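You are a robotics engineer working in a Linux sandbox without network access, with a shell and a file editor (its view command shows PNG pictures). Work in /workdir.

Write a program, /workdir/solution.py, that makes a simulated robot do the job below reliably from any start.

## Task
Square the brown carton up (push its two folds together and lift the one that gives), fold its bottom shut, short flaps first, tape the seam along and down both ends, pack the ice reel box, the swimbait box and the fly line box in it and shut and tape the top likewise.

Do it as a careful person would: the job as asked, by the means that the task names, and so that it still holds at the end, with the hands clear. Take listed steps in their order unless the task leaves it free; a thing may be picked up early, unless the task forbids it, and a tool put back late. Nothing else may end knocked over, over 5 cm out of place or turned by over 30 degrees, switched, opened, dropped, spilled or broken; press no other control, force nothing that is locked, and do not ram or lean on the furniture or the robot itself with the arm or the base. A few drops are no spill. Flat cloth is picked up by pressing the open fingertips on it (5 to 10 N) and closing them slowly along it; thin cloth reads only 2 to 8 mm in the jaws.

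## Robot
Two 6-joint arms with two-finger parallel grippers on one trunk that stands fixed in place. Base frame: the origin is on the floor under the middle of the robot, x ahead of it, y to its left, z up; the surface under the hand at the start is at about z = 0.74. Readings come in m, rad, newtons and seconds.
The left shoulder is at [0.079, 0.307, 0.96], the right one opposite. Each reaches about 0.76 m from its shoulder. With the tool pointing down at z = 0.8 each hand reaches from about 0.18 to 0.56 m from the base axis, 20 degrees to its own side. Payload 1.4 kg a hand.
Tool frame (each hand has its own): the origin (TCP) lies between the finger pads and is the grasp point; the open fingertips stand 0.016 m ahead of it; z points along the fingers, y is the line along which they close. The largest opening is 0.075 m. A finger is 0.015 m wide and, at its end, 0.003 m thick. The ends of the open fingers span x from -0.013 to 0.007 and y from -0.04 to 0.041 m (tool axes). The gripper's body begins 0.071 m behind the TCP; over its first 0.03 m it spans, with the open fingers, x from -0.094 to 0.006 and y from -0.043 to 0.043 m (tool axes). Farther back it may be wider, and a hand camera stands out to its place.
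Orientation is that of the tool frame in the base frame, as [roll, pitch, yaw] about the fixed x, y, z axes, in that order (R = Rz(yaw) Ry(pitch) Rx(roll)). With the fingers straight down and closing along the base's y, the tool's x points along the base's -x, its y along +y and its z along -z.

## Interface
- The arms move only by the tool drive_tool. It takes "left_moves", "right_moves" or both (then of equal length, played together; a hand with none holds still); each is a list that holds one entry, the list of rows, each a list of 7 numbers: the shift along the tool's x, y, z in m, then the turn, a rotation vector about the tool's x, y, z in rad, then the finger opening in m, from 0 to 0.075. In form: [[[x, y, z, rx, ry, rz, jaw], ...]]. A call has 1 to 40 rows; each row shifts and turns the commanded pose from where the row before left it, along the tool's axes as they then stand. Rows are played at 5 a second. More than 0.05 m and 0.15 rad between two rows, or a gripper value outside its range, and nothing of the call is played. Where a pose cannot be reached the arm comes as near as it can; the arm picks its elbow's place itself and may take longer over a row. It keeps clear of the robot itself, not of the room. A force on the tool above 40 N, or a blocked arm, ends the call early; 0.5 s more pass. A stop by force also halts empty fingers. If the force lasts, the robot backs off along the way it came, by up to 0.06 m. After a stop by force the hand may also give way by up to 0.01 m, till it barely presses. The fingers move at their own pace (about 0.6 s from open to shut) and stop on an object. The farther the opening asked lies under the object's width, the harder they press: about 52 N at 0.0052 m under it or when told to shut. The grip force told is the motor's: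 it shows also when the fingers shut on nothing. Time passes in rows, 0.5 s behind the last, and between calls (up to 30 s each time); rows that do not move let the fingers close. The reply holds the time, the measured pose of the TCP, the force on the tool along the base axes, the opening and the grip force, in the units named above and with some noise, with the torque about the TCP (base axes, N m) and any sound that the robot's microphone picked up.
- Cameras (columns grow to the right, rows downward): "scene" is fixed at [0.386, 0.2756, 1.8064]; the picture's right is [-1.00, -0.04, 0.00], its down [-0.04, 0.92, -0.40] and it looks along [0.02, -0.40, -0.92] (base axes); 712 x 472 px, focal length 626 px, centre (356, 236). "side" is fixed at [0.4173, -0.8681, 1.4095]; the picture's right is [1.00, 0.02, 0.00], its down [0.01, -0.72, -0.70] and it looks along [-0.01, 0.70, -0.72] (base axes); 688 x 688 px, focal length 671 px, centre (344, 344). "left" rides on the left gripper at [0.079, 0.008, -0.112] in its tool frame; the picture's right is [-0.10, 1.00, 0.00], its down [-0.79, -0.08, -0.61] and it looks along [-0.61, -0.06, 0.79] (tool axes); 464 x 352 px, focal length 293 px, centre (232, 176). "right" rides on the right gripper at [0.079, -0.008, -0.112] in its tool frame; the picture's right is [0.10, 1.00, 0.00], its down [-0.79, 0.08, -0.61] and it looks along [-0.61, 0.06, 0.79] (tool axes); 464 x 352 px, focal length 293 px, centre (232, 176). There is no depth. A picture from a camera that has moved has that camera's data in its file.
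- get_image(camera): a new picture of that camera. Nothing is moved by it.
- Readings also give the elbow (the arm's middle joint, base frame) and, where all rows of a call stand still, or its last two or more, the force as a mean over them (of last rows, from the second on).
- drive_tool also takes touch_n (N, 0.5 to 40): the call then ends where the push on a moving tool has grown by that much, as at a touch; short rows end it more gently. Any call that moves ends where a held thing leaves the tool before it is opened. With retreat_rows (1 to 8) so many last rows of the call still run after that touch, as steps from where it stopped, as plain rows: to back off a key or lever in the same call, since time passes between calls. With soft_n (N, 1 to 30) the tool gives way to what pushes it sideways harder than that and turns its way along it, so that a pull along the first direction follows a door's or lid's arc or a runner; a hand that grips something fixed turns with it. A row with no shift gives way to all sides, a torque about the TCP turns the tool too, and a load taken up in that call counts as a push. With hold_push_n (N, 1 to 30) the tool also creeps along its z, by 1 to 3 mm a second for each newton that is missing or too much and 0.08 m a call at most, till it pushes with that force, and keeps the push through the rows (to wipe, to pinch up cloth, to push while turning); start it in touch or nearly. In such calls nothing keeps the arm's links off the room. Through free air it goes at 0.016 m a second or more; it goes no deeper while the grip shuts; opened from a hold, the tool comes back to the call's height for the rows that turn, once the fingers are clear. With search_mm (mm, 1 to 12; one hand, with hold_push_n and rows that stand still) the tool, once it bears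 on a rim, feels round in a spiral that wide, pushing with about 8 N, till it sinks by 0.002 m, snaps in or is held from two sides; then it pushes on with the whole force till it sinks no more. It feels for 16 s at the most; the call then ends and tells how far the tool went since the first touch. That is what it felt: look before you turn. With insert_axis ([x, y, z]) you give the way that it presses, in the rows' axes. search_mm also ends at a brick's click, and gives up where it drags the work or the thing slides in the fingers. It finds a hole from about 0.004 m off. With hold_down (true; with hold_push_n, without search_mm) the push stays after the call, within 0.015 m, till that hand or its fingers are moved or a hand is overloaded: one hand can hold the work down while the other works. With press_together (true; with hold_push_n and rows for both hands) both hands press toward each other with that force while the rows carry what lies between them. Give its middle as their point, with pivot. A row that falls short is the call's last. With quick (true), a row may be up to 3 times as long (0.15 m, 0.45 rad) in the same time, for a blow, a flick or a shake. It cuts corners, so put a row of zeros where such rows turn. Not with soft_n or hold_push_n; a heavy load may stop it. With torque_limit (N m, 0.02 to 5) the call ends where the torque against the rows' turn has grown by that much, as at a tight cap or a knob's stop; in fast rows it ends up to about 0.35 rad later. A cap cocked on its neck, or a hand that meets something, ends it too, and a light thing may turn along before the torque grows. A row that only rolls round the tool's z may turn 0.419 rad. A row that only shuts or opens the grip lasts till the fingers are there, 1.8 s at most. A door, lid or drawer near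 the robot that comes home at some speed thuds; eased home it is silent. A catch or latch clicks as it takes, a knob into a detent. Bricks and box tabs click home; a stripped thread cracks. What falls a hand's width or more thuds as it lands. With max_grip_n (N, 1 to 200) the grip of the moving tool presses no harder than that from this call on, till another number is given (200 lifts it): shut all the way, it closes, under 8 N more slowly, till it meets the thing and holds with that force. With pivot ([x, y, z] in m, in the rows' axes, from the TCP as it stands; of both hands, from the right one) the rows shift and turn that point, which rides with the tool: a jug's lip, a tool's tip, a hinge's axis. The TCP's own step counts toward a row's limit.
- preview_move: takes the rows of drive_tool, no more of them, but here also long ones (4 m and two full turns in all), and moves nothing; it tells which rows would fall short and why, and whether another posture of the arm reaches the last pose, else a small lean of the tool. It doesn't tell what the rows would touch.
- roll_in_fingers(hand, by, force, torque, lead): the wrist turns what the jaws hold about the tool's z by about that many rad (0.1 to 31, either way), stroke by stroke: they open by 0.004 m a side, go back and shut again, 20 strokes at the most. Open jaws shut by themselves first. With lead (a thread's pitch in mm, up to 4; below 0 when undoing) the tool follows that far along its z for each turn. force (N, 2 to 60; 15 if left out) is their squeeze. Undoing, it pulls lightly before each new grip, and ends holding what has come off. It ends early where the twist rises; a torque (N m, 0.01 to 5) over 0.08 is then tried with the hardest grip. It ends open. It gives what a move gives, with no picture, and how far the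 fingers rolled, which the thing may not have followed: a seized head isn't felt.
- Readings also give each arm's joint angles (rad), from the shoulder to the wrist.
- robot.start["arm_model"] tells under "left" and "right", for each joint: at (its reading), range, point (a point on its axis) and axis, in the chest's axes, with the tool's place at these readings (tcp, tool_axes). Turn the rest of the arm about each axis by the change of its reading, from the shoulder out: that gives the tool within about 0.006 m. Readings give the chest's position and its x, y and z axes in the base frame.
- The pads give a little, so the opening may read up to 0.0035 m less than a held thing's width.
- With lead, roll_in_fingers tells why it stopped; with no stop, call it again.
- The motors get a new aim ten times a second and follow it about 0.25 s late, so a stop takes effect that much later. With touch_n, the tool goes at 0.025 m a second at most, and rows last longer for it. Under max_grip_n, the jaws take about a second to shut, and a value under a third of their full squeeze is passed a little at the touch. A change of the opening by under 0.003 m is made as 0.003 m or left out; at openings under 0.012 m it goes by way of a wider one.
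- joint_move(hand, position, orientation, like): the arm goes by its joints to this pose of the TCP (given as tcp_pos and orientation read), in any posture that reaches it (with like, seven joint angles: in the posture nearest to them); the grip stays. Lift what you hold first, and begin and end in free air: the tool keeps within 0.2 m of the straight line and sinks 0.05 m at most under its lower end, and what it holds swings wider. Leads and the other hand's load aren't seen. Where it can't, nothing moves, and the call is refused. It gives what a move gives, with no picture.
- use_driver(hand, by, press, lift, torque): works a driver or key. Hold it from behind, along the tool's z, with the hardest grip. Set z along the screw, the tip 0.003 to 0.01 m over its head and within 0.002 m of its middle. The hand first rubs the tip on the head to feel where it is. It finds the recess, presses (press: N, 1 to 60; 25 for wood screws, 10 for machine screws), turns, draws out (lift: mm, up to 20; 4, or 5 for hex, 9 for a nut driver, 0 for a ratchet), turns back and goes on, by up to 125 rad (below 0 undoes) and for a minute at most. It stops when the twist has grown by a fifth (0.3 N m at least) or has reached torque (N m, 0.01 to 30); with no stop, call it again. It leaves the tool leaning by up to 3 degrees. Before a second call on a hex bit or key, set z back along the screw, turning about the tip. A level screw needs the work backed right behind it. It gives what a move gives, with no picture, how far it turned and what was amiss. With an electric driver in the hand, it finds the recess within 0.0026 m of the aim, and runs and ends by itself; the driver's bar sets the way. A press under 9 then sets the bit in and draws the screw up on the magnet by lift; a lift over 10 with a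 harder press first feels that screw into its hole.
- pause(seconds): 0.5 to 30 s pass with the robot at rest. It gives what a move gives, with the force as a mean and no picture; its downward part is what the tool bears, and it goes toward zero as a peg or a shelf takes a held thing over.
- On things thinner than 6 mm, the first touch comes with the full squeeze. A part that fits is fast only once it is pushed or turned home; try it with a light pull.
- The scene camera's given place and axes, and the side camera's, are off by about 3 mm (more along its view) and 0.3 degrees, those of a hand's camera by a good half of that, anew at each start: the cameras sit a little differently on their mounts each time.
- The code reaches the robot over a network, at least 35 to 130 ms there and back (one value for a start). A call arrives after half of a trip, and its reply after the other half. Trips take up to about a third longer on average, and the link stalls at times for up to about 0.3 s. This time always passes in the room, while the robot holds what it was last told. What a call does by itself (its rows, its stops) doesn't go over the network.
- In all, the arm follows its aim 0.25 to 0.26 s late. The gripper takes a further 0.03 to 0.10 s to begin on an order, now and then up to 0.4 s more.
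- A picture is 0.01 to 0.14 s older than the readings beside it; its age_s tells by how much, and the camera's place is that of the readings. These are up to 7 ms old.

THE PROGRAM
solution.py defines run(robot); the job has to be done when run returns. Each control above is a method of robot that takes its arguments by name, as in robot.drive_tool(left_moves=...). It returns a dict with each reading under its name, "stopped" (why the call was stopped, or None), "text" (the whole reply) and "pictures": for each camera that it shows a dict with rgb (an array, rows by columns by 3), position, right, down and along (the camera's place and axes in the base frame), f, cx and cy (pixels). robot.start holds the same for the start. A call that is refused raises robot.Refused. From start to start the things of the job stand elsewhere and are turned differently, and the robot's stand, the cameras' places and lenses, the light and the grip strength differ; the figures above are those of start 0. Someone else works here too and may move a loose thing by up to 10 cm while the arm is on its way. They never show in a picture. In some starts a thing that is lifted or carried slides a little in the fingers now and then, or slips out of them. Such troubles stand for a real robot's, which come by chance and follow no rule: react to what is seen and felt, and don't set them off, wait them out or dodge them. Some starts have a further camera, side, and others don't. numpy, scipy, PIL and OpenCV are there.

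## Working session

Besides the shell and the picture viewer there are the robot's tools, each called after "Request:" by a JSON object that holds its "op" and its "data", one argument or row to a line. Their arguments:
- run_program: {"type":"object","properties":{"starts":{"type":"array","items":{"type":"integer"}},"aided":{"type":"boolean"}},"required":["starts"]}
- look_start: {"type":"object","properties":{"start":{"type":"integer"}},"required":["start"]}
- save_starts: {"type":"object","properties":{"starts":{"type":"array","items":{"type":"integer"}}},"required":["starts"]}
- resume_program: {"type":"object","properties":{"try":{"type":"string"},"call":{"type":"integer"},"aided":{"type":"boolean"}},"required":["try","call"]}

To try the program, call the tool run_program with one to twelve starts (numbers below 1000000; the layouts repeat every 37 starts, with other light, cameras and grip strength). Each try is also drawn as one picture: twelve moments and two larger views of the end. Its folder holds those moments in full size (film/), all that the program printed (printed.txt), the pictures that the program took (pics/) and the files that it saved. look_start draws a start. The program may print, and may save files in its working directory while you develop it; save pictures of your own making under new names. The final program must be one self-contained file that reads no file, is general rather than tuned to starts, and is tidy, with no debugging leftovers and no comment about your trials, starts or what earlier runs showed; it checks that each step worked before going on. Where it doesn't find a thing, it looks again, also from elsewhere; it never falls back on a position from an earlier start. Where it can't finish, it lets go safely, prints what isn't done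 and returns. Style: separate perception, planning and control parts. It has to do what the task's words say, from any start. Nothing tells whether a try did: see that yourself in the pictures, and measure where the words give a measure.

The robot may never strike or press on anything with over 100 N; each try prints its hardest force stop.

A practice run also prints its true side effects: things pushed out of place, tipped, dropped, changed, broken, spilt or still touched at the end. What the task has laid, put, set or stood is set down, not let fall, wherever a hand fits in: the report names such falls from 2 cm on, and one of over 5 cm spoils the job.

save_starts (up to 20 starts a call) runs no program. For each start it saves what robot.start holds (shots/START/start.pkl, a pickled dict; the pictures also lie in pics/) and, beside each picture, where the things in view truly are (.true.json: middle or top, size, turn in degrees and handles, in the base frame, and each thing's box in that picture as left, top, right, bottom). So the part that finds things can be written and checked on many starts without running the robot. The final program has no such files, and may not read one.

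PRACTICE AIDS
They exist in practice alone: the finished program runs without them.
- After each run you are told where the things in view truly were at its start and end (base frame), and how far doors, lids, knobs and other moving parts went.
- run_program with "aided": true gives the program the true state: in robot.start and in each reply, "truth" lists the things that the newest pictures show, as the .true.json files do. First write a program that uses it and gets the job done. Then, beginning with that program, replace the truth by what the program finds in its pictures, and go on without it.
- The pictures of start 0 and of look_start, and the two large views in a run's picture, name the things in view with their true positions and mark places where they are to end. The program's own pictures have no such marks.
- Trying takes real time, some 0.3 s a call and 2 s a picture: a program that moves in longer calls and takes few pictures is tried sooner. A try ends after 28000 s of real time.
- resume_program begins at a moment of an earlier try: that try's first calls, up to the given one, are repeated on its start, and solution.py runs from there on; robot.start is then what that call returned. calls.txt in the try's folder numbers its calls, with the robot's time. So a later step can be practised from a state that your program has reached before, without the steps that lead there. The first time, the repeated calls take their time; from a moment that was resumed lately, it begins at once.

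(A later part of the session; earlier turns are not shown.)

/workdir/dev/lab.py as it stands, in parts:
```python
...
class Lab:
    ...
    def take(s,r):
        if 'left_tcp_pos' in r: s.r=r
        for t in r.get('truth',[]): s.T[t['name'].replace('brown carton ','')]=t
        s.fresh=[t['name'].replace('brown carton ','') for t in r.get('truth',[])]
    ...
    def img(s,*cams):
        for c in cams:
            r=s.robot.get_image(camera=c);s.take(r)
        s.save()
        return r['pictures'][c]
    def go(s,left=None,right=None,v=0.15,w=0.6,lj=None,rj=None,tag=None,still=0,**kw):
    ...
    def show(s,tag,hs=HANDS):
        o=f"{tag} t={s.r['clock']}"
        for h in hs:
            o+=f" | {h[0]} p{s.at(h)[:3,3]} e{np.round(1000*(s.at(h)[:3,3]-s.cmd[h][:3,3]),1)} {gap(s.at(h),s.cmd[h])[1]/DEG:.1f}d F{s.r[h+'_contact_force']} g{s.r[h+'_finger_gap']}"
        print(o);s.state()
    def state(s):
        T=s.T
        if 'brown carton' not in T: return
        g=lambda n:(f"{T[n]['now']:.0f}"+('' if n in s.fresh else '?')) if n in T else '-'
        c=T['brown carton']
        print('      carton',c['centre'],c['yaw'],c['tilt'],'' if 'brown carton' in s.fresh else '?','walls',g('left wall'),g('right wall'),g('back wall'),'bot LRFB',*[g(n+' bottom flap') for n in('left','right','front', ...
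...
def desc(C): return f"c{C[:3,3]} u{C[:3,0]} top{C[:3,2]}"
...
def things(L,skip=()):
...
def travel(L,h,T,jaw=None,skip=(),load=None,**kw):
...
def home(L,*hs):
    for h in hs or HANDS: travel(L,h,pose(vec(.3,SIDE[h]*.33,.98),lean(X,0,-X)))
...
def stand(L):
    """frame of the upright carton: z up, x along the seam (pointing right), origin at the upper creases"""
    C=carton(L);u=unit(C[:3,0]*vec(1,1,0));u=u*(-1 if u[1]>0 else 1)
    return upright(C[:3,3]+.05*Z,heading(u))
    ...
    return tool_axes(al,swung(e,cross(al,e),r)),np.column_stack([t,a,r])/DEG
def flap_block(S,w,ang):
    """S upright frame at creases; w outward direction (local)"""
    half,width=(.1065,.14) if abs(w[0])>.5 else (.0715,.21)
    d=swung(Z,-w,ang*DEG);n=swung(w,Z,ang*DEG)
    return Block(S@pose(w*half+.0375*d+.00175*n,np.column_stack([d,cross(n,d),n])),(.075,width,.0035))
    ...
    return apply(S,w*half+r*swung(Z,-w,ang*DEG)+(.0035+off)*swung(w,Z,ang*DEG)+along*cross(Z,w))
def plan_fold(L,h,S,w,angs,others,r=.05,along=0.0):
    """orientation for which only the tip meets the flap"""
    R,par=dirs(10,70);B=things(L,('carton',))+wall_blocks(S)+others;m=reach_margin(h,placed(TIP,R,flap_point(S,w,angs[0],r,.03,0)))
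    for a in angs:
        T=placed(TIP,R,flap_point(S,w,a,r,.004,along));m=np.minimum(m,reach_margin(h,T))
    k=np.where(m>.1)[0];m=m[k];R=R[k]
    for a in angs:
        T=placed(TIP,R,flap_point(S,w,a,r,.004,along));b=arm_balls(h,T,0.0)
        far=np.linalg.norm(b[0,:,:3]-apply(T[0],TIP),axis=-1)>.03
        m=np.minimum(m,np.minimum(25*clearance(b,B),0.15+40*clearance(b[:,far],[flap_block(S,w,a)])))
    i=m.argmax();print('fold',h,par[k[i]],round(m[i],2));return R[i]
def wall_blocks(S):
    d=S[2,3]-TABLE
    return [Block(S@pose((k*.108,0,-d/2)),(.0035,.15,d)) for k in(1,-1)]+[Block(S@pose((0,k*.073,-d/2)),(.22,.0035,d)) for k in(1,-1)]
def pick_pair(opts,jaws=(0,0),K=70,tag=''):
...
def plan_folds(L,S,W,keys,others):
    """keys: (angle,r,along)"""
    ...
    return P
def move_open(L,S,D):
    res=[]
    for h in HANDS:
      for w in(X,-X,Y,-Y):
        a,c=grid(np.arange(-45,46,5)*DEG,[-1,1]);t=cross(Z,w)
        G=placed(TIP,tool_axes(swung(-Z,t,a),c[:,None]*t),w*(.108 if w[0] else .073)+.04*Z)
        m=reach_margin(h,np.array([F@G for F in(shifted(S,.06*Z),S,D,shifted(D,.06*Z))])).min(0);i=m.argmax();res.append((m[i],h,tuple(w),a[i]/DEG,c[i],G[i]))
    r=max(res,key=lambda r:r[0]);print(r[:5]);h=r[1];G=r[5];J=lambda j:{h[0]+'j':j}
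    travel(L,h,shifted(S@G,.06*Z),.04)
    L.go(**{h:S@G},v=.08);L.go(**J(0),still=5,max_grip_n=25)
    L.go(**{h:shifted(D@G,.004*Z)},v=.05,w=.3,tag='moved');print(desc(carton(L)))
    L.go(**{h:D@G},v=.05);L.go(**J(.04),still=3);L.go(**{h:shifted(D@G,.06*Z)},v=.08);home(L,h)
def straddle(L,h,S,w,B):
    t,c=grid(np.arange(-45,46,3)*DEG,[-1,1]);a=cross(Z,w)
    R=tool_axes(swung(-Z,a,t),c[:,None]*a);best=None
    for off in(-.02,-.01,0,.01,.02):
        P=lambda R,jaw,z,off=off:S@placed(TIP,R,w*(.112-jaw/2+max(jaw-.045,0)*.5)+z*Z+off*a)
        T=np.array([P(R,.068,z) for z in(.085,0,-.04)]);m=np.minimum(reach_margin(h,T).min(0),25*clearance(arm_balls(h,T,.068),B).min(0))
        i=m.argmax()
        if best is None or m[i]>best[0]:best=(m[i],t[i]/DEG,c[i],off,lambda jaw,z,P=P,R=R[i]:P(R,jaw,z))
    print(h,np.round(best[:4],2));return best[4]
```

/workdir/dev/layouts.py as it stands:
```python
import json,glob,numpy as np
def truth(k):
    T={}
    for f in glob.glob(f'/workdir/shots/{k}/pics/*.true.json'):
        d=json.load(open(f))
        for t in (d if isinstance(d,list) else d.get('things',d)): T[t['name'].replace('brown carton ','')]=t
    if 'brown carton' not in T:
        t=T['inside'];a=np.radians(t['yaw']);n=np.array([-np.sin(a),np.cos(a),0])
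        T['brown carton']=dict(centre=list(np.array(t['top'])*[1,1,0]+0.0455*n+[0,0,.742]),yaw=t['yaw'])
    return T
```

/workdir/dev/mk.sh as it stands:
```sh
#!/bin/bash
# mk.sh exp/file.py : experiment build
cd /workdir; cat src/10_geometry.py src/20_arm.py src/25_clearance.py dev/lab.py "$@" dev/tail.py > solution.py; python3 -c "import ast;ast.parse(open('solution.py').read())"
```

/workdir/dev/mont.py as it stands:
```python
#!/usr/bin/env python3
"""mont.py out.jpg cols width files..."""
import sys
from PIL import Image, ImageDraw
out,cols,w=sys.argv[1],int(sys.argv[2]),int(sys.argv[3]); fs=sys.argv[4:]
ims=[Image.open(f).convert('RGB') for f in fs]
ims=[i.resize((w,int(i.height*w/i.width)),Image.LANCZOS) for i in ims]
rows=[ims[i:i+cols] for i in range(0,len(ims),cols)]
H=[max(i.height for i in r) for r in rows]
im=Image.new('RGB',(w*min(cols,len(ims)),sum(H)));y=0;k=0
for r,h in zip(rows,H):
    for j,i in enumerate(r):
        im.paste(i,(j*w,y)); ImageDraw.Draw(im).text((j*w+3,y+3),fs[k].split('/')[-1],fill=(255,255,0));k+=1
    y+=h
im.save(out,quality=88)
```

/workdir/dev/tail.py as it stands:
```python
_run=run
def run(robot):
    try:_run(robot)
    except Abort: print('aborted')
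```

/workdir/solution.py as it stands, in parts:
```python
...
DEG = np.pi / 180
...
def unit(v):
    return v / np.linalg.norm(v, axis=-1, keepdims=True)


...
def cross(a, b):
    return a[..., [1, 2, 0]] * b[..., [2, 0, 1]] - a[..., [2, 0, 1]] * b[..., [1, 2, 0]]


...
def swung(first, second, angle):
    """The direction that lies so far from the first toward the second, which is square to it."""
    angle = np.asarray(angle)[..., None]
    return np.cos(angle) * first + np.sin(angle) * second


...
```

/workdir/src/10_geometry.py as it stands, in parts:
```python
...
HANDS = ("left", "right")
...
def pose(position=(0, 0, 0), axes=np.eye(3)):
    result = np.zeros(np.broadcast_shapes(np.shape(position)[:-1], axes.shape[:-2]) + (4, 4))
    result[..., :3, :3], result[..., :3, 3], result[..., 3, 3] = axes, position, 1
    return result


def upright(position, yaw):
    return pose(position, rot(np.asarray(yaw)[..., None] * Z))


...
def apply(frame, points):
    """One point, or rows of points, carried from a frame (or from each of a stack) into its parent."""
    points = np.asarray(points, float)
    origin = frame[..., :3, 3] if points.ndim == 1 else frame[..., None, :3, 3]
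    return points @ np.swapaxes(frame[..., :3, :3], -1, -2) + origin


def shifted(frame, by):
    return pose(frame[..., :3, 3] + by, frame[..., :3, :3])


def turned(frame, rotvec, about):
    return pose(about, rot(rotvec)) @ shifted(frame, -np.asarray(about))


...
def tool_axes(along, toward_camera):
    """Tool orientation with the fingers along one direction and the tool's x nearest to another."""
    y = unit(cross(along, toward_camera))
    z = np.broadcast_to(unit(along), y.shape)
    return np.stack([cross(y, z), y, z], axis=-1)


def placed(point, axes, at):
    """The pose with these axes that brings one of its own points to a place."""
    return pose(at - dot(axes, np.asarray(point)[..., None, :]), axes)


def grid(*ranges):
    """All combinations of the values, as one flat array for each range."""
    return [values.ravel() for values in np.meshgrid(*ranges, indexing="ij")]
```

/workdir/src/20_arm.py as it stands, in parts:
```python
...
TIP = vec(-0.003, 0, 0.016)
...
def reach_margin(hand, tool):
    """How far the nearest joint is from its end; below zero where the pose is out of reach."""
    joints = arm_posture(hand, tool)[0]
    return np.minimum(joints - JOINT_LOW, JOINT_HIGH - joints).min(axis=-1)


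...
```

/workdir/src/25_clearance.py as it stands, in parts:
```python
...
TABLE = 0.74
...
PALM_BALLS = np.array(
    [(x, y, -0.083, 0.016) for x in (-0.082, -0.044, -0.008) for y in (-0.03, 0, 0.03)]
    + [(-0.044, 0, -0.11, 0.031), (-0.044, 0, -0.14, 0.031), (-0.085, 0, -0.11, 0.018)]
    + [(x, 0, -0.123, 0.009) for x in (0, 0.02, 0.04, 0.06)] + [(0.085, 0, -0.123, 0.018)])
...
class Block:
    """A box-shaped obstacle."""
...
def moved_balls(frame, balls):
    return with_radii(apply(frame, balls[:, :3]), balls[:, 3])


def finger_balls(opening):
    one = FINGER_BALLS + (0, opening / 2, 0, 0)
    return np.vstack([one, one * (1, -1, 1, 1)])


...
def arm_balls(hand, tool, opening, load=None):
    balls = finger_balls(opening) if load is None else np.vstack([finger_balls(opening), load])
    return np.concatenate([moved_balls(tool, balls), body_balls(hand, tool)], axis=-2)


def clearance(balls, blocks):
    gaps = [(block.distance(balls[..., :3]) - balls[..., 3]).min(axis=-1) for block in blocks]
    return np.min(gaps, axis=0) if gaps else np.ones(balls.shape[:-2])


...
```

Request:
{"op": "resume_program", "data": {
  "try": "025_start5",
  "call": 66,
  "aided": true
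}}

```text
start 5: the program ran to its end; ended at 268 s after 93 calls; force stops 0; side effects: none; picture: runs/026_start5/film.png
truly, at the start (base frame, m): brown carton middle [0.411, -0.037, 0.742], turned -76.0 degrees; ice reel box middle [0.404, 0.22, 0.76], turned -75.0 degrees; brown carton inside top [0.367, -0.048, 0.818], turned -76.0 degrees; swimbait box middle [0.392, 0.356, 0.755], turned 152.0 degrees; fly line box middle [0.561, 0.262, 0.757], turned 23.0 degrees; brown carton left bottom flap middle [0.32, -0.024, 0.748], turned to 0.0 degrees (shut 90.0, open 0.0); brown carton front bottom flap middle [0.325, -0.059, 0.742], turned to 0.0 degrees (shut 90.0, open 0.0); brown carton left wall middle [0.402, -0.003, 0.748], turned to 2.0 degrees (shut 90.0, open 0.0); brown carton back bottom flap middle [0.362, -0.205, 0.751], turned to 0.0 degrees (shut 90.0, open 0.0); brown carton left top flap middle [0.484, 0.018, 0.748], turned to 0.0 degrees (shut 90.0, open 0.0); brown carton back wall middle [0.448, -0.183, 0.751], turned to 178.0 degrees (shut 90.0, open 0.0); brown carton right bottom flap middle [0.374, -0.238, 0.744], turned to -0.0 degrees (shut 90.0, open 0.0); brown carton front top flap middle [0.497, -0.015, 0.742], turned to 0.0 degrees (shut 90.0, open 0.0); brown carton right wall middle [0.456, -0.217, 0.744], turned to 2.0 degrees (shut 90.0, open 0.0); brown carton back top flap middle [0.534, -0.161, 0.751], turned to 0.0 degrees (shut 90.0, open 0.0); brown carton right top flap middle [0.539, -0.196, 0.744], turned to -0.0 degrees (shut 90.0, open 0.0)
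truly, at the end (base frame, m): brown carton middle [0.269, -0.028, 0.866], turned -62.0 degrees; ice reel box middle [0.404, 0.22, 0.76], turned -75.0 degrees; swimbait box middle [0.392, 0.356, 0.755], turned 152.0 degrees; fly line box middle [0.561, 0.262, 0.757], turned 23.0 degrees; brown carton left wall middle [0.286, 0.104, 0.866], turned to 87.3 degrees (shut 90.0, open 0.0); brown carton left bottom flap middle [0.299, 0.077, 0.937], turned to 52.3 degrees (shut 90.0, open 0.0); red tape gun middle [0.412, -0.398, 0.769], turned 10.0 degrees; brown carton right wall middle [0.392, -0.093, 0.866], turned to 87.3 degrees (shut 90.0, open 0.0); brown carton right bottom flap middle [0.375, -0.06, 0.904], turned to 104.5 degrees (shut 90.0, open 0.0); brown carton left top flap middle [0.286, 0.104, 0.782], turned to 0.8 degrees (shut 90.0, open 0.0); brown carton front bottom flap middle [0.269, -0.028, 0.955], turned to -1.4 degrees (shut 90.0, open 0.0); brown carton back bottom flap middle [0.409, 0.039, 0.955], turned to -1.4 degrees (shut 90.0, open 0.0); brown carton right top flap middle [0.391, -0.093, 0.782], turned to 0.1 degrees (shut 90.0, open 0.0); brown carton back wall middle [0.408, 0.039, 0.866], turned to 92.7 degrees (shut 90.0, open 0.0); brown carton front top flap middle [0.27, -0.027, 0.778], turned to 0.7 degrees (shut 90.0, open 0.0); brown carton back top flap middle [0.407, 0.039, 0.778], turned to 1.1 degrees (shut 90.0, open 0.0)
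truly, parts that move: brown carton left bottom flap turns from 90 (shut) to 0 (open) degrees: 0 at the start, 0 to 103.6 on the way, 52.3 at the end; brown carton front bottom flap turns from 90 (shut) to 0 (open) degrees: 0 at the start, -1.5 to 0.2 on the way, -1.4 at the end; brown carton left wall turns from 90 (shut) to 0 (open) degrees: 2 at the start, 2 to 89.4 on the way, 87.3 at the end; brown carton back bottom flap turns from 90 (shut) to 0 (open) degrees: 0 at the start, -1.6 to 0.1 on the way, -1.4 at the end; brown carton left top flap turns from 90 (shut) to 0 (open) degrees: 0 at the start, 0 to 1 on the way, 0.8 at the end; brown carton back wall turns from 90 (shut) to 0 (open) degrees: 178 at the start, 90.6 to 178 on the way, 92.7 at the end; brown carton right bottom flap turns from 90 (shut) to 0 (open) degrees: -0 at the start, -0 to 147.4 on the way, 104.5 at the end; brown carton front top flap turns from 90 (shut) to 0 (open) degrees: 0 at the start, 0 to 1.9 on the way, 0.7 at the end
c[ 0.35  -0.001  0.916] u[ 0.25  -0.968  0.   ] top[0. 0. 1.]
left [  0.15 -12.     1.     0.02]
left 0.04 0 (0.0564, 20.3, [1.7, -0.3, 6.5]) 53.5 53.7 -> 53.4 [0.279, -0.013, 0.866]
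left 0.033 0 (0.0572, 21.2, [0.7, -0.2, 4.3]) 53.4 55.0 -> 52.8 [0.281, -0.012, 0.866]
left 0.033 10 (0.0573, 21.8, [-0.1, -0.4, 4.2]) 52.8 54.9 -> 53.3 [0.281, -0.012, 0.866]
left 0.026 0 (0.0567, 22.7, [2.4, -1.4, 5.4]) 53.3 54.3 -> 52.0 [0.281, -0.013, 0.866]
left 0.02 0 (0.0573, 20.5, [-0.4, -0.1, 5.0]) 52.1 55.4 -> 53.0 [0.28, -0.014, 0.866]
left 0.014 0 (0.0564, 20.5, [-0.1, -0.9, 4.7]) 53.0 54.5 -> 52.3 [0.279, -0.014, 0.866]
right [ 0.08 15.   -1.   -0.02]
right 0.028 3 (0.0276, 2.4, [1.7, 1.8, 0.4]) 120.0 147.4 -> 86.7 [0.275, -0.026, 0.866]
right 0.028 3 (0.0267, 1.5, [1.1, 1.4, 1.7]) 121.1 147.4 -> 88.9 [0.273, -0.028, 0.866]
right 0.028 25 (0.0272, 2.6, [-0.3, 0.0, 0.0]) 121.7 147.4 -> 104.5 [0.269, -0.028, 0.866]
      carton [0.269, -0.028, 0.866] -62.0 90  walls 87 87 93 bot LRFB 52 104 -1 -1 top 1 0 1 1
```

```bash
cd /workdir && cat > /tmp/g.py <<'E'
import pickle,glob,numpy as np,sys
sys.path[:0]=['/workdir','/workdir/dev']
from solution import *
from layouts import truth
acc={}
for f in glob.glob('/workdir/runs/02[0-6]*/lab.pkl'):
    for v in pickle.load(open(f,'rb')).values():
        T=pickle.loads(v)[2];c=T['brown carton']
        if abs(c['centre'][2]-.866)>.0011 or abs(T['left wall']['now']-89)>2:continue
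        u=swung(X,Y,c['yaw']*DEG);n=cross(Z,u);o=np.array(c['centre'])
        for k,t in T.items():
            if 'pivot' in t:
                p=np.array(t['pivot'])-o;q=np.array(t['centre'])-o
                acc.setdefault(k,[]).append([p@u,p@n,p[2],np.linalg.norm(q-p),*( [q@u,q@n,q[2]] if abs(t['now'])<.6 or 'wall' in k else [np.nan]*3)])
for k,a in acc.items():print(f'{k:18}',len(a),np.round(1000*np.nanmedian(a,0),1))
print('flat');acc={}
for s in range(37):
    T=truth(s);c=T['brown carton']
    if 'size' not in c: print(s,'no front');continue
    u=unit(np.array(T['front bottom flap']['axis'])*-1.) if 'front bottom flap' in T else swung(X,Y,c['yaw']*DEG);n=cross(Z,u);o=np.array(c['centre'])*[1,1,0]+.74*Z
    for k,t in T.items():
        if 'pivot' in t:
            p=np.array(t['pivot'])-o;q=np.array(t['centre'])-o
            acc.setdefault(k,[]).append([p@u,p@n,p[2],q@u,q@n,q[2],t['now']])
for k,a in acc.items():print(f'{k:18}',len(a),np.round(1000*np.mean(a,0),1),np.round(1000*np.std(a,0).max(),1))
for s in (7,12,19):print(s,{k:(v.get('centre'),v.get('yaw')) for k,v in truth(s).items() if k in('brown carton','inside','left wall','back wall')})
E
python3 /tmp/g.py 2>&1 | grep -v Warn
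```

```text
  for k,a in acc.items():print(f'{k:18}',len(a),np.round(1000*np.nanmedian(a,0),1))
left bottom flap   139 [-109.2   77.1   47.    38.4    nan    nan    nan]
front bottom flap  139 [ 0.  0. 51. 38.  0.  0. 89.]
left wall          139 [-103.8  151.7    0.    75.1 -109.2   76.8    0. ]
back bottom flap   139 [  5.9 153.7  51.   38.    6.7 153.4  89. ]
left top flap      139 [-109.2   76.8  -46.    38.     nan    nan    nan]
back wall          139 [115.9 151.9   0.  110.1   5.9 153.7   0. ]
right bottom flap  139 [114.4  76.8  47.   38.1   nan   nan   nan]
front top flap     139 [  0.   0. -50.  38.   0.   0. -88.]
right wall         139 [110.1   1.7   0.   75.2 114.7  76.9   0. ]
back top flap      139 [  5.9 153.5 -50.   38.    6.4 153.3 -88. ]
right top flap     139 [114.7  76.8 -46.   38.  114.2  76.7 -84. ]
flat
7 no front
10 no front
12 no front
15 no front
16 no front
19 no front
21 no front
29 no front
35 no front
front bottom flap  28 [ -0.  -50.7   2.   -0.  -88.9   2.    0. ] 0.4
left bottom flap   28 [-35.2 -46.8   8.  -35.2 -85.    8.    0. ] 0.4
back bottom flap   28 [149.9 -50.7  11.  149.9 -88.8  11.    0. ] 0.7
left wall          28 [  39.8   -0.1    9.   -35.2   -0.1    8.  2000. ] 0.5
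right bottom flap  23 [185.  -46.8   4.  185.1 -84.8   4.    0. ] 0.8
back wall          28 [   259.9      0.2      9.     149.9      0.      11.  178000. ] 1.0
right wall         22 [ 110.1   -0.     3.   185.2    0.     4.  2000. ] 0.7
left top flap      28 [-35.3  46.6   8.  -35.2  84.8   8.    0. ] 0.5
front top flap     28 [ 0.  50.6  2.  -0.1 88.9  2.   0. ] 0.5
back top flap      28 [149.9  50.7  11.  149.8  88.9  11.    0. ] 0.7
right top flap     21 [184.9  46.7   4.  184.9  85.    4.    0. ] 0.9
7 {'inside': (None, -47.0), 'back wall': ([0.416, -0.329, 0.751], None), 'left wall': ([0.29, -0.194, 0.748], None), 'brown carton': ([np.float64(0.3142765934236723), np.float64(-0.2189690746171563), np.float64(0.742)], -47.0)}
12 {'inside': (None, -54.0), 'left wall': ([0.439, -0.203, 0.748], None), 'back wall': ([0.546, -0.353, 0.751], None), 'brown carton': ([np.float64(0.4598102732440601), np.float64(-0.23025577102069247), np.float64(0.742)], -54.0)}
19 {'inside': (None, 175.0), 'back wall': ([0.375, -0.001, 0.751], None), 'left wall': ([0.559, -0.017, 0.748], None), 'brown carton': ([np.float64(0.5240344137049816), np.float64(-0.014326858763174424), np.float64(0.742)], 175.0)}
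```

```bash
cd /workdir
dev/mont.py v/a.jpg 3 640 shots/{7,12,19,10,16,21}/pics/000_scene.png; cat > /tmp/l.py <<'E'
import sys;sys.path[:0]=['/workdir','/workdir/dev']
from layouts import truth
import numpy as np
for s in range(37):
    T=truth(s);c=T['brown carton'];a=np.radians(c['yaw']);m=np.array(c['centre'][:2])+.075*np.array([np.cos(a),np.sin(a)])
    f=lambda k:(f"({T[k]['centre'][0]:.2f},{T[k]['centre'][1]:+.2f},{T[k]['yaw']:4.0f})" if k in T else '        -        ')
    print(f"{s:2} ({m[0]:.2f},{m[1]:+.2f},{c['yaw']:4.0f})",*[f(k) for k in('ice reel box','swimbait box','fly line box','red tape gun','carton leaflet')])
E
python3 /tmp/l.py
```

```text
 0 (0.41,-0.32, -97) (0.65,+0.13,-164) (0.50,+0.06, -95) (0.34,-0.01,  53)         -                 -        
 1 (0.41,-0.24, -74) (0.38,+0.04, 133) (0.36,+0.17,  70) (0.56,+0.13,  63)         -                 -        
 2 (0.37,-0.26, -59) (0.36,+0.14,-146) (0.22,+0.11, -65) (0.56,+0.12,-133)         -                 -        
 3 (0.50,-0.09,-105) (0.39,+0.24,  14) (0.55,+0.29,-155) (0.74,+0.19, 152)         -                 -        
 4 (0.37,-0.30, -72) (0.28,-0.03, 180) (0.41,+0.17, -56) (0.45,+0.01, 175)         -                 -        
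 5 (0.43,-0.11, -76) (0.40,+0.22, -75) (0.39,+0.36, 152) (0.56,+0.26,  23)         -                 -        
 6 (0.54,-0.15, -70) (0.39,+0.12, -17) (0.48,+0.26, 169) (0.65,+0.12,-174)         -                 -        
 7 (0.37,-0.27, -47) (0.28,+0.12,  81) (0.39,+0.06, -91) (0.48,+0.01,  31) (0.36,-0.60,  10)         -        
 8 (0.55,-0.29, -93) (0.38,+0.04, 153) (0.53,+0.08, 137) (0.67,+0.12, 119) (0.51,-0.55,  10)         -        
 9 (0.45,-0.17,-111) (0.34,+0.18,-136) (0.46,+0.14, -95) (0.59,+0.09, -47)         -                 -        
10 (0.46,-0.25,-111) (0.40,+0.04, 149) (0.58,+0.13, -10) (0.53,+0.01,  15) (0.46,-0.55,  10)         -        
11 (0.38,-0.10,-102) (0.51,+0.22, -69) (0.32,+0.27,-179) (0.60,+0.15, 104)         -                 -        
12 (0.50,-0.29, -54) (0.44,-0.02,  14) (0.47,+0.07, 161) (0.66,-0.05,   0) (0.51,-0.60,  10)         -        
13 (0.30,-0.18, -73) (0.21,+0.13,-167) (0.32,+0.16, 105) (0.43,+0.23, -36)         -                 -        
14 (0.37,-0.14, -92) (0.55,+0.24, -57) (0.43,+0.18,  68) (0.56,+0.12,   0)         -                 -        
15 (0.39,-0.12, -90) (0.46,+0.12, -85) (0.46,+0.29,-173) (0.56,+0.19,-163) (0.41,-0.45,  10)         -        
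16 (0.52,-0.20, -78) (0.50,+0.07, -73) (0.62,+0.07, -47) (0.57,+0.24,-104)         -                 -        
17 (0.34,-0.18, -69) (0.28,+0.11, 175) (0.32,+0.25, -82) (0.44,+0.11, 125)         -                 -        
18 (0.47,-0.01,-106) (0.32,+0.18,-147) (0.49,+0.28,-155) (0.64,+0.22,-172)         -                 -        
19 (0.45,-0.01, 175) (0.39,+0.25, -47) (0.50,+0.20,-113) (0.62,+0.19, 130)         -                 -        
20 (0.48,-0.11, -69) (0.36,+0.32,  58) (0.40,+0.19, 105) (0.54,+0.21, 125) (0.41,-0.40,  10)         -        
21 (0.39,-0.26, -78) (0.36,+0.14, -50) (0.52,+0.12, -87) (0.60,-0.00, 175) (0.46,-0.55,  10)         -        
22 (0.42,-0.12, -68) (0.41,+0.16, -82) (0.60,+0.14,-114) (0.53,+0.31, -68)         -                 -        
23 (0.44,-0.17, -90) (0.36,+0.19,  97) (0.57,+0.23,  -9) (0.59,+0.12, 122)         -                 -        
24 (0.39,-0.14, -98) (0.43,+0.13, 173) (0.52,+0.30, 167) (0.59,+0.11, -52) (0.46,-0.45,  10)         -        
25 (0.36,-0.16, -71) (0.38,+0.11,-167) (0.55,+0.14,  85) (0.41,+0.23,-142) (0.41,-0.50,  10) (0.76,-0.11, -96)
26 (0.40,-0.25,-101) (0.31,+0.17,  73) (0.26,-0.04,-105) (0.53,+0.07,  28)         -                 -        
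27 (0.38,-0.25, -71) (0.30,+0.08, 117) (0.46,+0.06,  52) (0.41,+0.21,-147)         -                 -        
28 (0.31,-0.09, -86) (0.36,+0.25, -10) (0.58,+0.22, -98) (0.47,+0.29,  97) (0.41,-0.40,  10)         -        
29 (0.53,-0.25, -87) (0.40,+0.06,-111) (0.57,+0.14,  -4) (0.66,+0.00, 163)         -                 -        
30 (0.45,-0.21, -68) (0.37,+0.04,-176) (0.33,+0.15, 127) (0.55,+0.11, 106)         -                 -        
31 (0.35,-0.27, -74) (0.23,+0.03,-143) (0.34,+0.03,-101) (0.45,+0.04, -77) (0.36,-0.60,  10) (0.66,-0.16, -98)
32 (0.32,-0.26, -76) (0.26,+0.11, -31) (0.44,+0.03, -17) (0.39,+0.14, -99)         -                 -        
33 (0.43,-0.16, -74) (0.36,+0.17, 144) (0.47,+0.17, -87) (0.58,+0.17,-174)         -                 -        
34 (0.48,-0.25, -80) (0.44,+0.04, -73) (0.54,+0.19, 119) (0.69,+0.13,  84)         -                 -        
35 (0.51,-0.29,-106) (0.44,-0.01,-160) (0.51,+0.14,-147) (0.57,+0.01,  54) (0.46,-0.60,  10)         -        
36 (0.45,-0.14, -75) (0.42,+0.19,-138) (0.61,+0.11,  31) (0.63,+0.25, 118)         -                 -        
```

View /workdir/v/a.jpg

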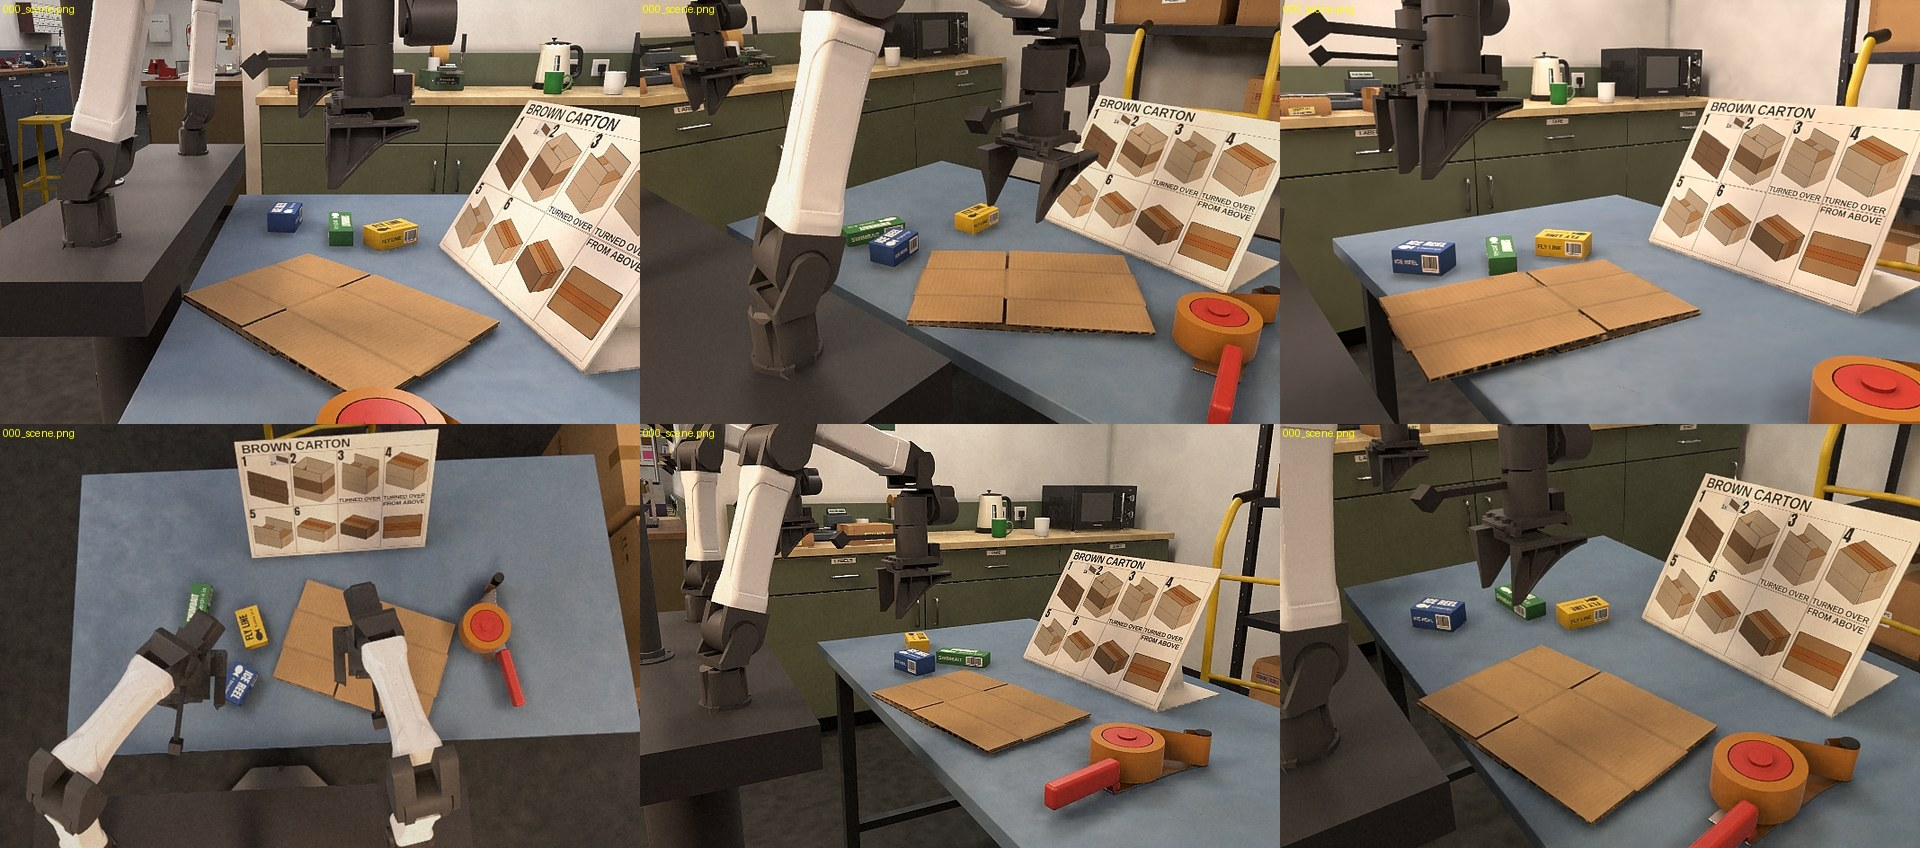

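```bash
cd /workdir && python3 - <<'E'
s=open('/workdir/dev/lab.py').read()
a=s.index('def flap_block');b=s.index('def plan_fold(')
s=s[:a]+'''def crease(w): return w*.1118-.0033*Z if abs(w[0])>.5 else w*.0768+.0006*Z
def flap_block(S,w,ang):
    d=swung(Z,-w,ang*DEG);n=swung(w,Z,ang*DEG)
    return Block(S@pose(crease(w)+.0382*d,np.column_stack([d,cross(n,d),n])),(.0764,.143 if abs(w[0])>.5 else .213,.0035))
def body_block(S): return Block(S@pose((0,0,(TABLE-S[2,3])/2)),(.227,.157,S[2,3]-TABLE))
def flap_point(S,w,ang,r=.05,off=0.0,along=0.0):
    return apply(S,crease(w)+r*swung(Z,-w,ang*DEG)+(.00175+off)*swung(w,Z,ang*DEG)+along*cross(Z,w))
'''+s[b:]
s=s.replace("pose((k*.108,0,-d/2))","pose((k*.1118,0,-d/2))").replace("pose((0,k*.073,-d/2))","pose((0,k*.0768,-d/2))")
s=s.replace("w*(.112-jaw/2+max(jaw-.045,0)*.5)","w*(.1145-jaw/2+max(jaw-.04,0)*.45)").replace("P(R,.068,z)","P(R,.06,z)").replace("arm_balls(h,T,.068)","arm_balls(h,T,.06)")
s=s.replace("w*(.108 if w[0] else .073)+.04*Z","crease(w)+.04*Z").replace("def move_open(L,S,D):","def move_open(L,S,D,ws=(X,-X,Y,-Y)):").replace("for w in(X,-X,Y,-Y):\n        a,c=grid","for w in ws:\n        a,c=grid")
s+='''def overbend(L,h,S,w,hold):
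    B=things(L,('carton',))+[flap_block(S,v,0) for v in(Y,-Y)]+wall_blocks(S)[2:]
    P=straddle(L,h,S,w,B);J=lambda j:{h[0]+'j':j}
    travel(L,h,P(.06,.085),.06,max_grip_n=15);L.go(**{h:[P(.06,.03),P(.06,-.04)]},v=.06)
    for j in(.048,.036,.026):L.go(**{h:P(j,-.04)},**J(j))
    L.take(robot_pause(L,hold));L.show('squeezed',[h])
    L.go(**{h:P(.06,-.04)},**J(.06));L.go(**{h:[P(.06,.03),P(.06,.085)]},v=.1,tag='out');home(L,h)
def robot_pause(L,s): return L.robot.pause(seconds=s)
'''
open('/workdir/dev/lab.py','w').write(s)
E
cat > exp/f8.py <<'E'
def run(robot):
    L=Lab(robot);L.img('side');S=stand(L);print(desc(S))
    overbend(L,'left',S,-X,10);L.img('side');S=stand(L)
    D=upright((.41,-.05,S[2,3]),-68*DEG);move_open(L,S,D,(Y,-Y));L.img('side');S=stand(L) if L.r['clock'] else D;print(desc(S))
    P=plan_folds(L,S,{'left':Y,'right':-Y},[(0,.055,0),(30,.055,.01),(60,.05,.03),(90,.045,.045)],[flap_block(S,w,90) for w in(X,-X)])
    for h in HANDS: travel(L,h,P(h,0,.025),0.0)
    for a0,a1 in((0,15),(15,30),(30,45),(45,60),(60,75),(75,90),(90,110)):
        L.go(**{h:[P(h,a) for a in np.linspace(a0,a1,4)] for h in HANDS},v=.05,still=3);print(a1,L.r['left_contact_force'],L.r['right_contact_force']);L.state()
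        if np.linalg.norm(L.r['left_contact_force'])>14:break
    L.img('side');L.take(robot.pause(seconds=25));L.state()
    L.go(**{h:[P(h,a) for a in(90,60,30)]+[P(h,30,.03)] for h in HANDS},v=.06);home(L);L.img('side');L.state()
E
dev/mk.sh exp/f8.py; python3 dev/dry.py 026 | grep -v '^[0-9]'; tail -1 runs/026_start5/calls.txt
```

```text
state 267.4 70
c[0.339 0.005 0.916] u[ 0.471 -0.882  0.   ] top[0. 0. 1.]
left [  0.1  -12.     1.     0.02]
  margin None left 0.09 [-0.647 -0.054  1.259  1.243  0.213 -1.971]
  margin out left 0.1 [-0.789  0.142  1.509  1.43   0.2   -1.273]
  margin None left 0.12 [-0.75   0.131  1.509  1.419  0.194 -1.248]
(np.float64(0.923477663151743), 'left', (np.float64(-0.0), np.float64(-1.0), np.float64(-0.0)), np.float64(45.0), np.int64(-1))
c[0.339 0.005 0.866] u[ 0.471 -0.882  0.   ] top[ 0.  0. -1.]
c[ 0.41  -0.05   0.916] u[ 0.375 -0.927  0.   ] top[0. 0. 1.]
pair  0.25 0.074 0.25 0.25
[array([ 30., 280., 120.]), array([ 70., 340., 270.])]
  spacing None 0.039
159 267.5 s get_image
```

Request:
{"op": "resume_program", "data": {
  "try": "026_start5",
  "call": 159,
  "aided": true
}}

```text
start 5: the program ran to its end; ended at 371 s after 35 calls; force stops 0; side effects: none; picture: runs/027_start5/film.png
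truly, at the start (base frame, m): brown carton middle [0.411, -0.037, 0.742], turned -76.0 degrees; ice reel box middle [0.404, 0.22, 0.76], turned -75.0 degrees; brown carton inside top [0.367, -0.048, 0.818], turned -76.0 degrees; swimbait box middle [0.392, 0.356, 0.755], turned 152.0 degrees; fly line box middle [0.561, 0.262, 0.757], turned 23.0 degrees; brown carton left bottom flap middle [0.32, -0.024, 0.748], turned to 0.0 degrees (shut 90.0, open 0.0); brown carton front bottom flap middle [0.325, -0.059, 0.742], turned to 0.0 degrees (shut 90.0, open 0.0); brown carton left wall middle [0.402, -0.003, 0.748], turned to 2.0 degrees (shut 90.0, open 0.0); brown carton back bottom flap middle [0.362, -0.205, 0.751], turned to 0.0 degrees (shut 90.0, open 0.0); brown carton left top flap middle [0.484, 0.018, 0.748], turned to 0.0 degrees (shut 90.0, open 0.0); brown carton back wall middle [0.448, -0.183, 0.751], turned to 178.0 degrees (shut 90.0, open 0.0); brown carton right bottom flap middle [0.374, -0.238, 0.744], turned to -0.0 degrees (shut 90.0, open 0.0); brown carton front top flap middle [0.497, -0.015, 0.742], turned to 0.0 degrees (shut 90.0, open 0.0); brown carton right wall middle [0.456, -0.217, 0.744], turned to 2.0 degrees (shut 90.0, open 0.0); brown carton back top flap middle [0.534, -0.161, 0.751], turned to 0.0 degrees (shut 90.0, open 0.0); brown carton right top flap middle [0.539, -0.196, 0.744], turned to -0.0 degrees (shut 90.0, open 0.0)
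truly, at the end (base frame, m): brown carton middle [0.352, -0.072, 0.866], turned -47.0 degrees; ice reel box middle [0.404, 0.22, 0.76], turned -75.0 degrees; swimbait box middle [0.392, 0.356, 0.755], turned 152.0 degrees; fly line box middle [0.561, 0.262, 0.757], turned 23.0 degrees; red tape gun middle [0.412, -0.398, 0.769], turned 10.0 degrees; brown carton front bottom flap middle [0.355, -0.069, 0.955], turned to 6.3 degrees (shut 90.0, open 0.0); brown carton left wall middle [0.334, 0.06, 0.866], turned to 87.4 degrees (shut 90.0, open 0.0); brown carton left bottom flap middle [0.359, 0.031, 0.913], turned to 90.4 degrees (shut 90.0, open 0.0); brown carton right bottom flap middle [0.462, -0.074, 0.914], turned to 89.4 degrees (shut 90.0, open 0.0); brown carton right wall middle [0.487, -0.103, 0.866], turned to 87.4 degrees (shut 90.0, open 0.0); brown carton front top flap middle [0.352, -0.072, 0.778], turned to 0.1 degrees (shut 90.0, open 0.0); brown carton left top flap middle [0.334, 0.06, 0.782], turned to 0.8 degrees (shut 90.0, open 0.0); brown carton back bottom flap middle [0.447, 0.008, 0.941], turned to 50.4 degrees (shut 90.0, open 0.0); brown carton right top flap middle [0.487, -0.103, 0.782], turned to 0.1 degrees (shut 90.0, open 0.0); brown carton back wall middle [0.469, 0.029, 0.866], turned to 92.6 degrees (shut 90.0, open 0.0); brown carton back top flap middle [0.468, 0.028, 0.778], turned to 0.6 degrees (shut 90.0, open 0.0)
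truly, parts that move: brown carton left bottom flap turns from 90 (shut) to 0 (open) degrees: 0 at the start, 0 to 149.5 on the way, 90.4 at the end; brown carton front bottom flap turns from 90 (shut) to 0 (open) degrees: 0 at the start, -1.5 to 18.5 on the way, 6.3 at the end; brown carton left wall turns from 90 (shut) to 0 (open) degrees: 2 at the start, 2 to 89.6 on the way, 87.4 at the end; brown carton back bottom flap turns from 90 (shut) to 0 (open) degrees: 0 at the start, -1.6 to 85.8 on the way, 50.4 at the end; brown carton left top flap turns from 90 (shut) to 0 (open) degrees: 0 at the start, 0 to 1 on the way, 0.8 at the end; brown carton back wall turns from 90 (shut) to 0 (open) degrees: 178 at the start, 90.4 to 178 on the way, 92.6 at the end; brown carton right bottom flap turns from 90 (shut) to 0 (open) degrees: -0 at the start, -0 to 147.4 on the way, 89.4 at the end; brown carton front top flap turns from 90 (shut) to 0 (open) degrees: 0 at the start, -0.7 to 1.9 on the way, 0.1 at the end
c[0.339 0.005 0.916] u[ 0.471 -0.882  0.   ] top[0. 0. 1.]
left [  0.1  -12.     1.     0.02]
squeezed t=290.2 | l p[0.268 0.082 0.89 ] e[ 0.  -0.5 -1. ] 0.4d F[-0.4, -0.5, -0.2] g0.0264
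      carton [0.272, -0.032, 0.866] -61.0 90  walls 87 87 93 bot LRFB 150 89 -1 -1 top 1 0 1 1
out t=293.6 | l p[0.271 0.076 1.016] e[-0.3  0.4 -0.3] 0.2d F[-0.6, -0.3, -0.8] g0.0605
      carton [0.267, -0.025, 0.866] -63.0 90  walls 87 87 93 bot LRFB 93 89 -1 -1 top 1 0 1 1
(np.float64(0.9099238268343877), 'left', (np.float64(-0.0), np.float64(-1.0), np.float64(-0.0)), np.float64(45.0), np.int64(-1))
moved t=309.2 | l p[ 0.332 -0.065  0.968] e[-2.1  1.8 -1.4] 0.9d F[-0.3, 0.7, -1.4] g0.0029
      carton [0.33, -0.076, 0.868] -68.0 90  walls 88 88 92 bot LRFB 90 89 -1 -1 top 1 0 1 1
c[ 0.402 -0.049  0.868] u[ 0.382 -0.924 -0.006] top[-0.01   0.003 -1.   ]
c[ 0.404 -0.051  0.916] u[ 0.378 -0.926  0.   ] top[0. 0. 1.]
pair  0.25 0.074 0.25 0.25
[array([ 30., 280., 120.]), array([ 70., 340., 270.])]
15 [4.8, 0.8, -0.4] [-2.1, 0.3, -0.3]
      carton [0.331, -0.08, 0.866] -65.0 90  walls 87 87 93 bot LRFB 90 89 6 6 top 1 0 1 1
30 [5.8, 1.5, 0.9] [-7.0, 0.2, 3.3]
      carton [0.333, -0.08, 0.866] -64.0 90  walls 88 88 92 bot LRFB 90 89 14 13 top 1 0 1 1
45 [7.8, 1.5, 2.2] [-6.0, -0.9, 2.4]
      carton [0.339, -0.08, 0.866] -61.0 90  walls 88 88 92 bot LRFB 90 89 18 24 top 1 0 -0 1
60 [5.5, 1.9, 4.3] [-5.5, -1.3, 2.3]
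      carton [0.347, -0.078, 0.866] -56.0 90  walls 88 88 92 bot LRFB 90 89 16 46 top 1 0 -0 1
75 [5.8, 1.3, 3.6] [-3.8, -2.3, 3.2]
      carton [0.353, -0.079, 0.866] -51.0 90  walls 89 89 91 bot LRFB 90 89 12 60 top 1 0 -0 1
90 [4.2, 0.7, 5.7] [-3.9, -2.7, 2.4]
      carton [0.355, -0.079, 0.866] -49.0 90  walls 90 90 90 bot LRFB 90 89 9 68 top 1 0 -0 1
110 [2.5, 1.5, 5.9] [-2.9, -2.7, 2.7]
      carton [0.357, -0.077, 0.866] -47.0 90  walls 89 89 91 bot LRFB 90 89 7 84 top 1 0 -1 2
      carton [0.357, -0.077, 0.866] -47.0 90  walls 89 89 91 bot LRFB 90 90 6 86 top 1 0 -1 2
      carton [0.352, -0.072, 0.866] -47.0 90  walls 87 87 93 bot LRFB 90 89 6 50 top 1 0 0 1
```

```bash
cd /workdir && cat >> dev/lab.py <<'E'
def hinge(S,w,T,ang): return S@turned(T,np.asarray(ang)[...,None]*DEG*cross(w,Z),crease(w))
def plan_pinch(L,S,w,top,others,hands=HANDS):
    a=cross(Z,w);half=.0715 if w[0] else .1065
    t,c,al,r=grid(np.arange(-90,91,10)*DEG,[-1,1],np.linspace(-1,1,7)*(half-.025),[.035,.05])
    G=placed(TIP,tool_axes(swung(-Z,a,t),c[:,None]*swung(a,Z,t)),crease(w)+r[:,None]*Z+al[:,None]*a)
    out=G@pose((0,0,-.05));B=things(L,('carton',))+wall_blocks(S)+others;res=[]
    for h in hands:
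        T=np.array([hinge(S,w,out,0),*[hinge(S,w,G,x) for x in np.linspace(0,top,5)],hinge(S,w,out,.6*top)])
        m=reach_margin(h,T).min(0);k=np.where(m>.05)[0]
        if not len(k):continue
        cl=np.minimum(clearance(arm_balls(h,T[1:-1,k],.004),B).min(0),clearance(arm_balls(h,T[[0,1,3,-1]][:,k],.03),B).min(0))
        own=clearance(moved_balls(T[1,k],PALM_BALLS),[flap_block(S,w,0)]);tipout=clearance(moved_balls(T[0,k],finger_balls(0)),[flap_block(S,w,0)])
        sc=np.minimum(m[k],30*np.min([cl,own,tipout+.005],0));i=k[sc.argmax()];res.append((sc.max(),h,t[i]/DEG,c[i],al[i],r[i],G[i]))
    b=max(res,key=lambda r:r[0]);print('pinch',w,b[1],np.round([b[0],*b[2:6]],3));return b[1],b[6]
def pinch_fold(L,S,w,top,others,hold=4):
    h,G=plan_pinch(L,S,w,top,others);J=lambda j:{h[0]+'j':j};out=G@pose((0,0,-.05))
    travel(L,h,hinge(S,w,out,0),.03);L.go(**{h:hinge(S,w,G,0)},v=.08);L.go(**J(0),still=5,max_grip_n=25,tag='grip')
    P=lambda x,G=G:shifted(hinge(S,w,G,x),-.003*Z*min(x/20,1))
    L.go(**{h:[P(x) for x in np.linspace(0,top,9)]},v=.08,w=.5,still=hold*5,tag='folded');L.img('side')
    L.go(**{h:[hinge(S,w,G,x) for x in np.linspace(top,.58*top,4)]},v=.08,w=.5);L.go(**J(.025),still=2);L.go(**{h:hinge(S,w,out,.58*top)},v=.08,tag='off')
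    return h
E
cat > exp/f9.py <<'E'
def run(robot):
    L=Lab(robot);L.img('side');S=stand(L);print(desc(S))
    sh=[flap_block(S,w,90) for w in(X,-X)]
    h=pinch_fold(L,S,Y,75,sh+[flap_block(S,-Y,0)]);home(L,h);L.img('side');S=stand(L)
    h=pinch_fold(L,S,-Y,75,sh+[flap_block(S,Y,45)]);home(L,h);L.img('side');L.state()
E
dev/mk.sh exp/f9.py; cat runs/027_start5/calls.txt | sed -n '175,182p' | tr '\n' ';'; python3 - <<'E'
import pickle
d=pickle.load(open('/workdir/runs/027_start5/lab.pkl','rb'));print([(i,k[0]) for i,k in enumerate(d)])
E
```

```text
175 310.0 s drive_tool;176 311.6 s drive_tool;177 313.0 s drive_tool;178 318.1 s drive_tool;179 318.2 s get_image;180 321.2 s drive_tool;181 325.1 s drive_tool;182 327.3 s drive_tool;[(0, 267.5), (1, 272.3), (2, 275.1), (3, 277.0), (4, 278.3), (5, 279.6), (6, 291.6), (7, 293.6), (8, 297.2), (9, 301.9), (10, 303.3), (11, 306.8), (12, 309.2), (13, 310.0), (14, 311.6), (15, 313.0), (16, 318.1), (17, 321.2), (18, 325.1), (19, 327.3), (20, 328.9), (21, 330.5), (22, 332.2), (23, 333.8), (24, 335.4), (25, 337.0), (26, 365.4), (27, 368.2), (28, 371.1)]
```

```bash
cd /workdir && python3 dev/dry.py 027 16
```

```text
state 318.1 29
c[ 0.404 -0.051  0.916] u[ 0.378 -0.926  0.   ] top[0. 0. 1.]
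pinch [0. 1. 0.] left [  0.052 -70.      1.      0.081   0.05 ]
  margin folded left 0.03 [-0.689  0.377  2.786 -1.502 -0.155  1.338]
  margin None left 0.05 [-0.689  0.357  2.786 -1.483 -0.155  1.338]
pinch [-0. -1. -0.] left [ 0.077 70.    -1.    -0.081  0.05 ]
```

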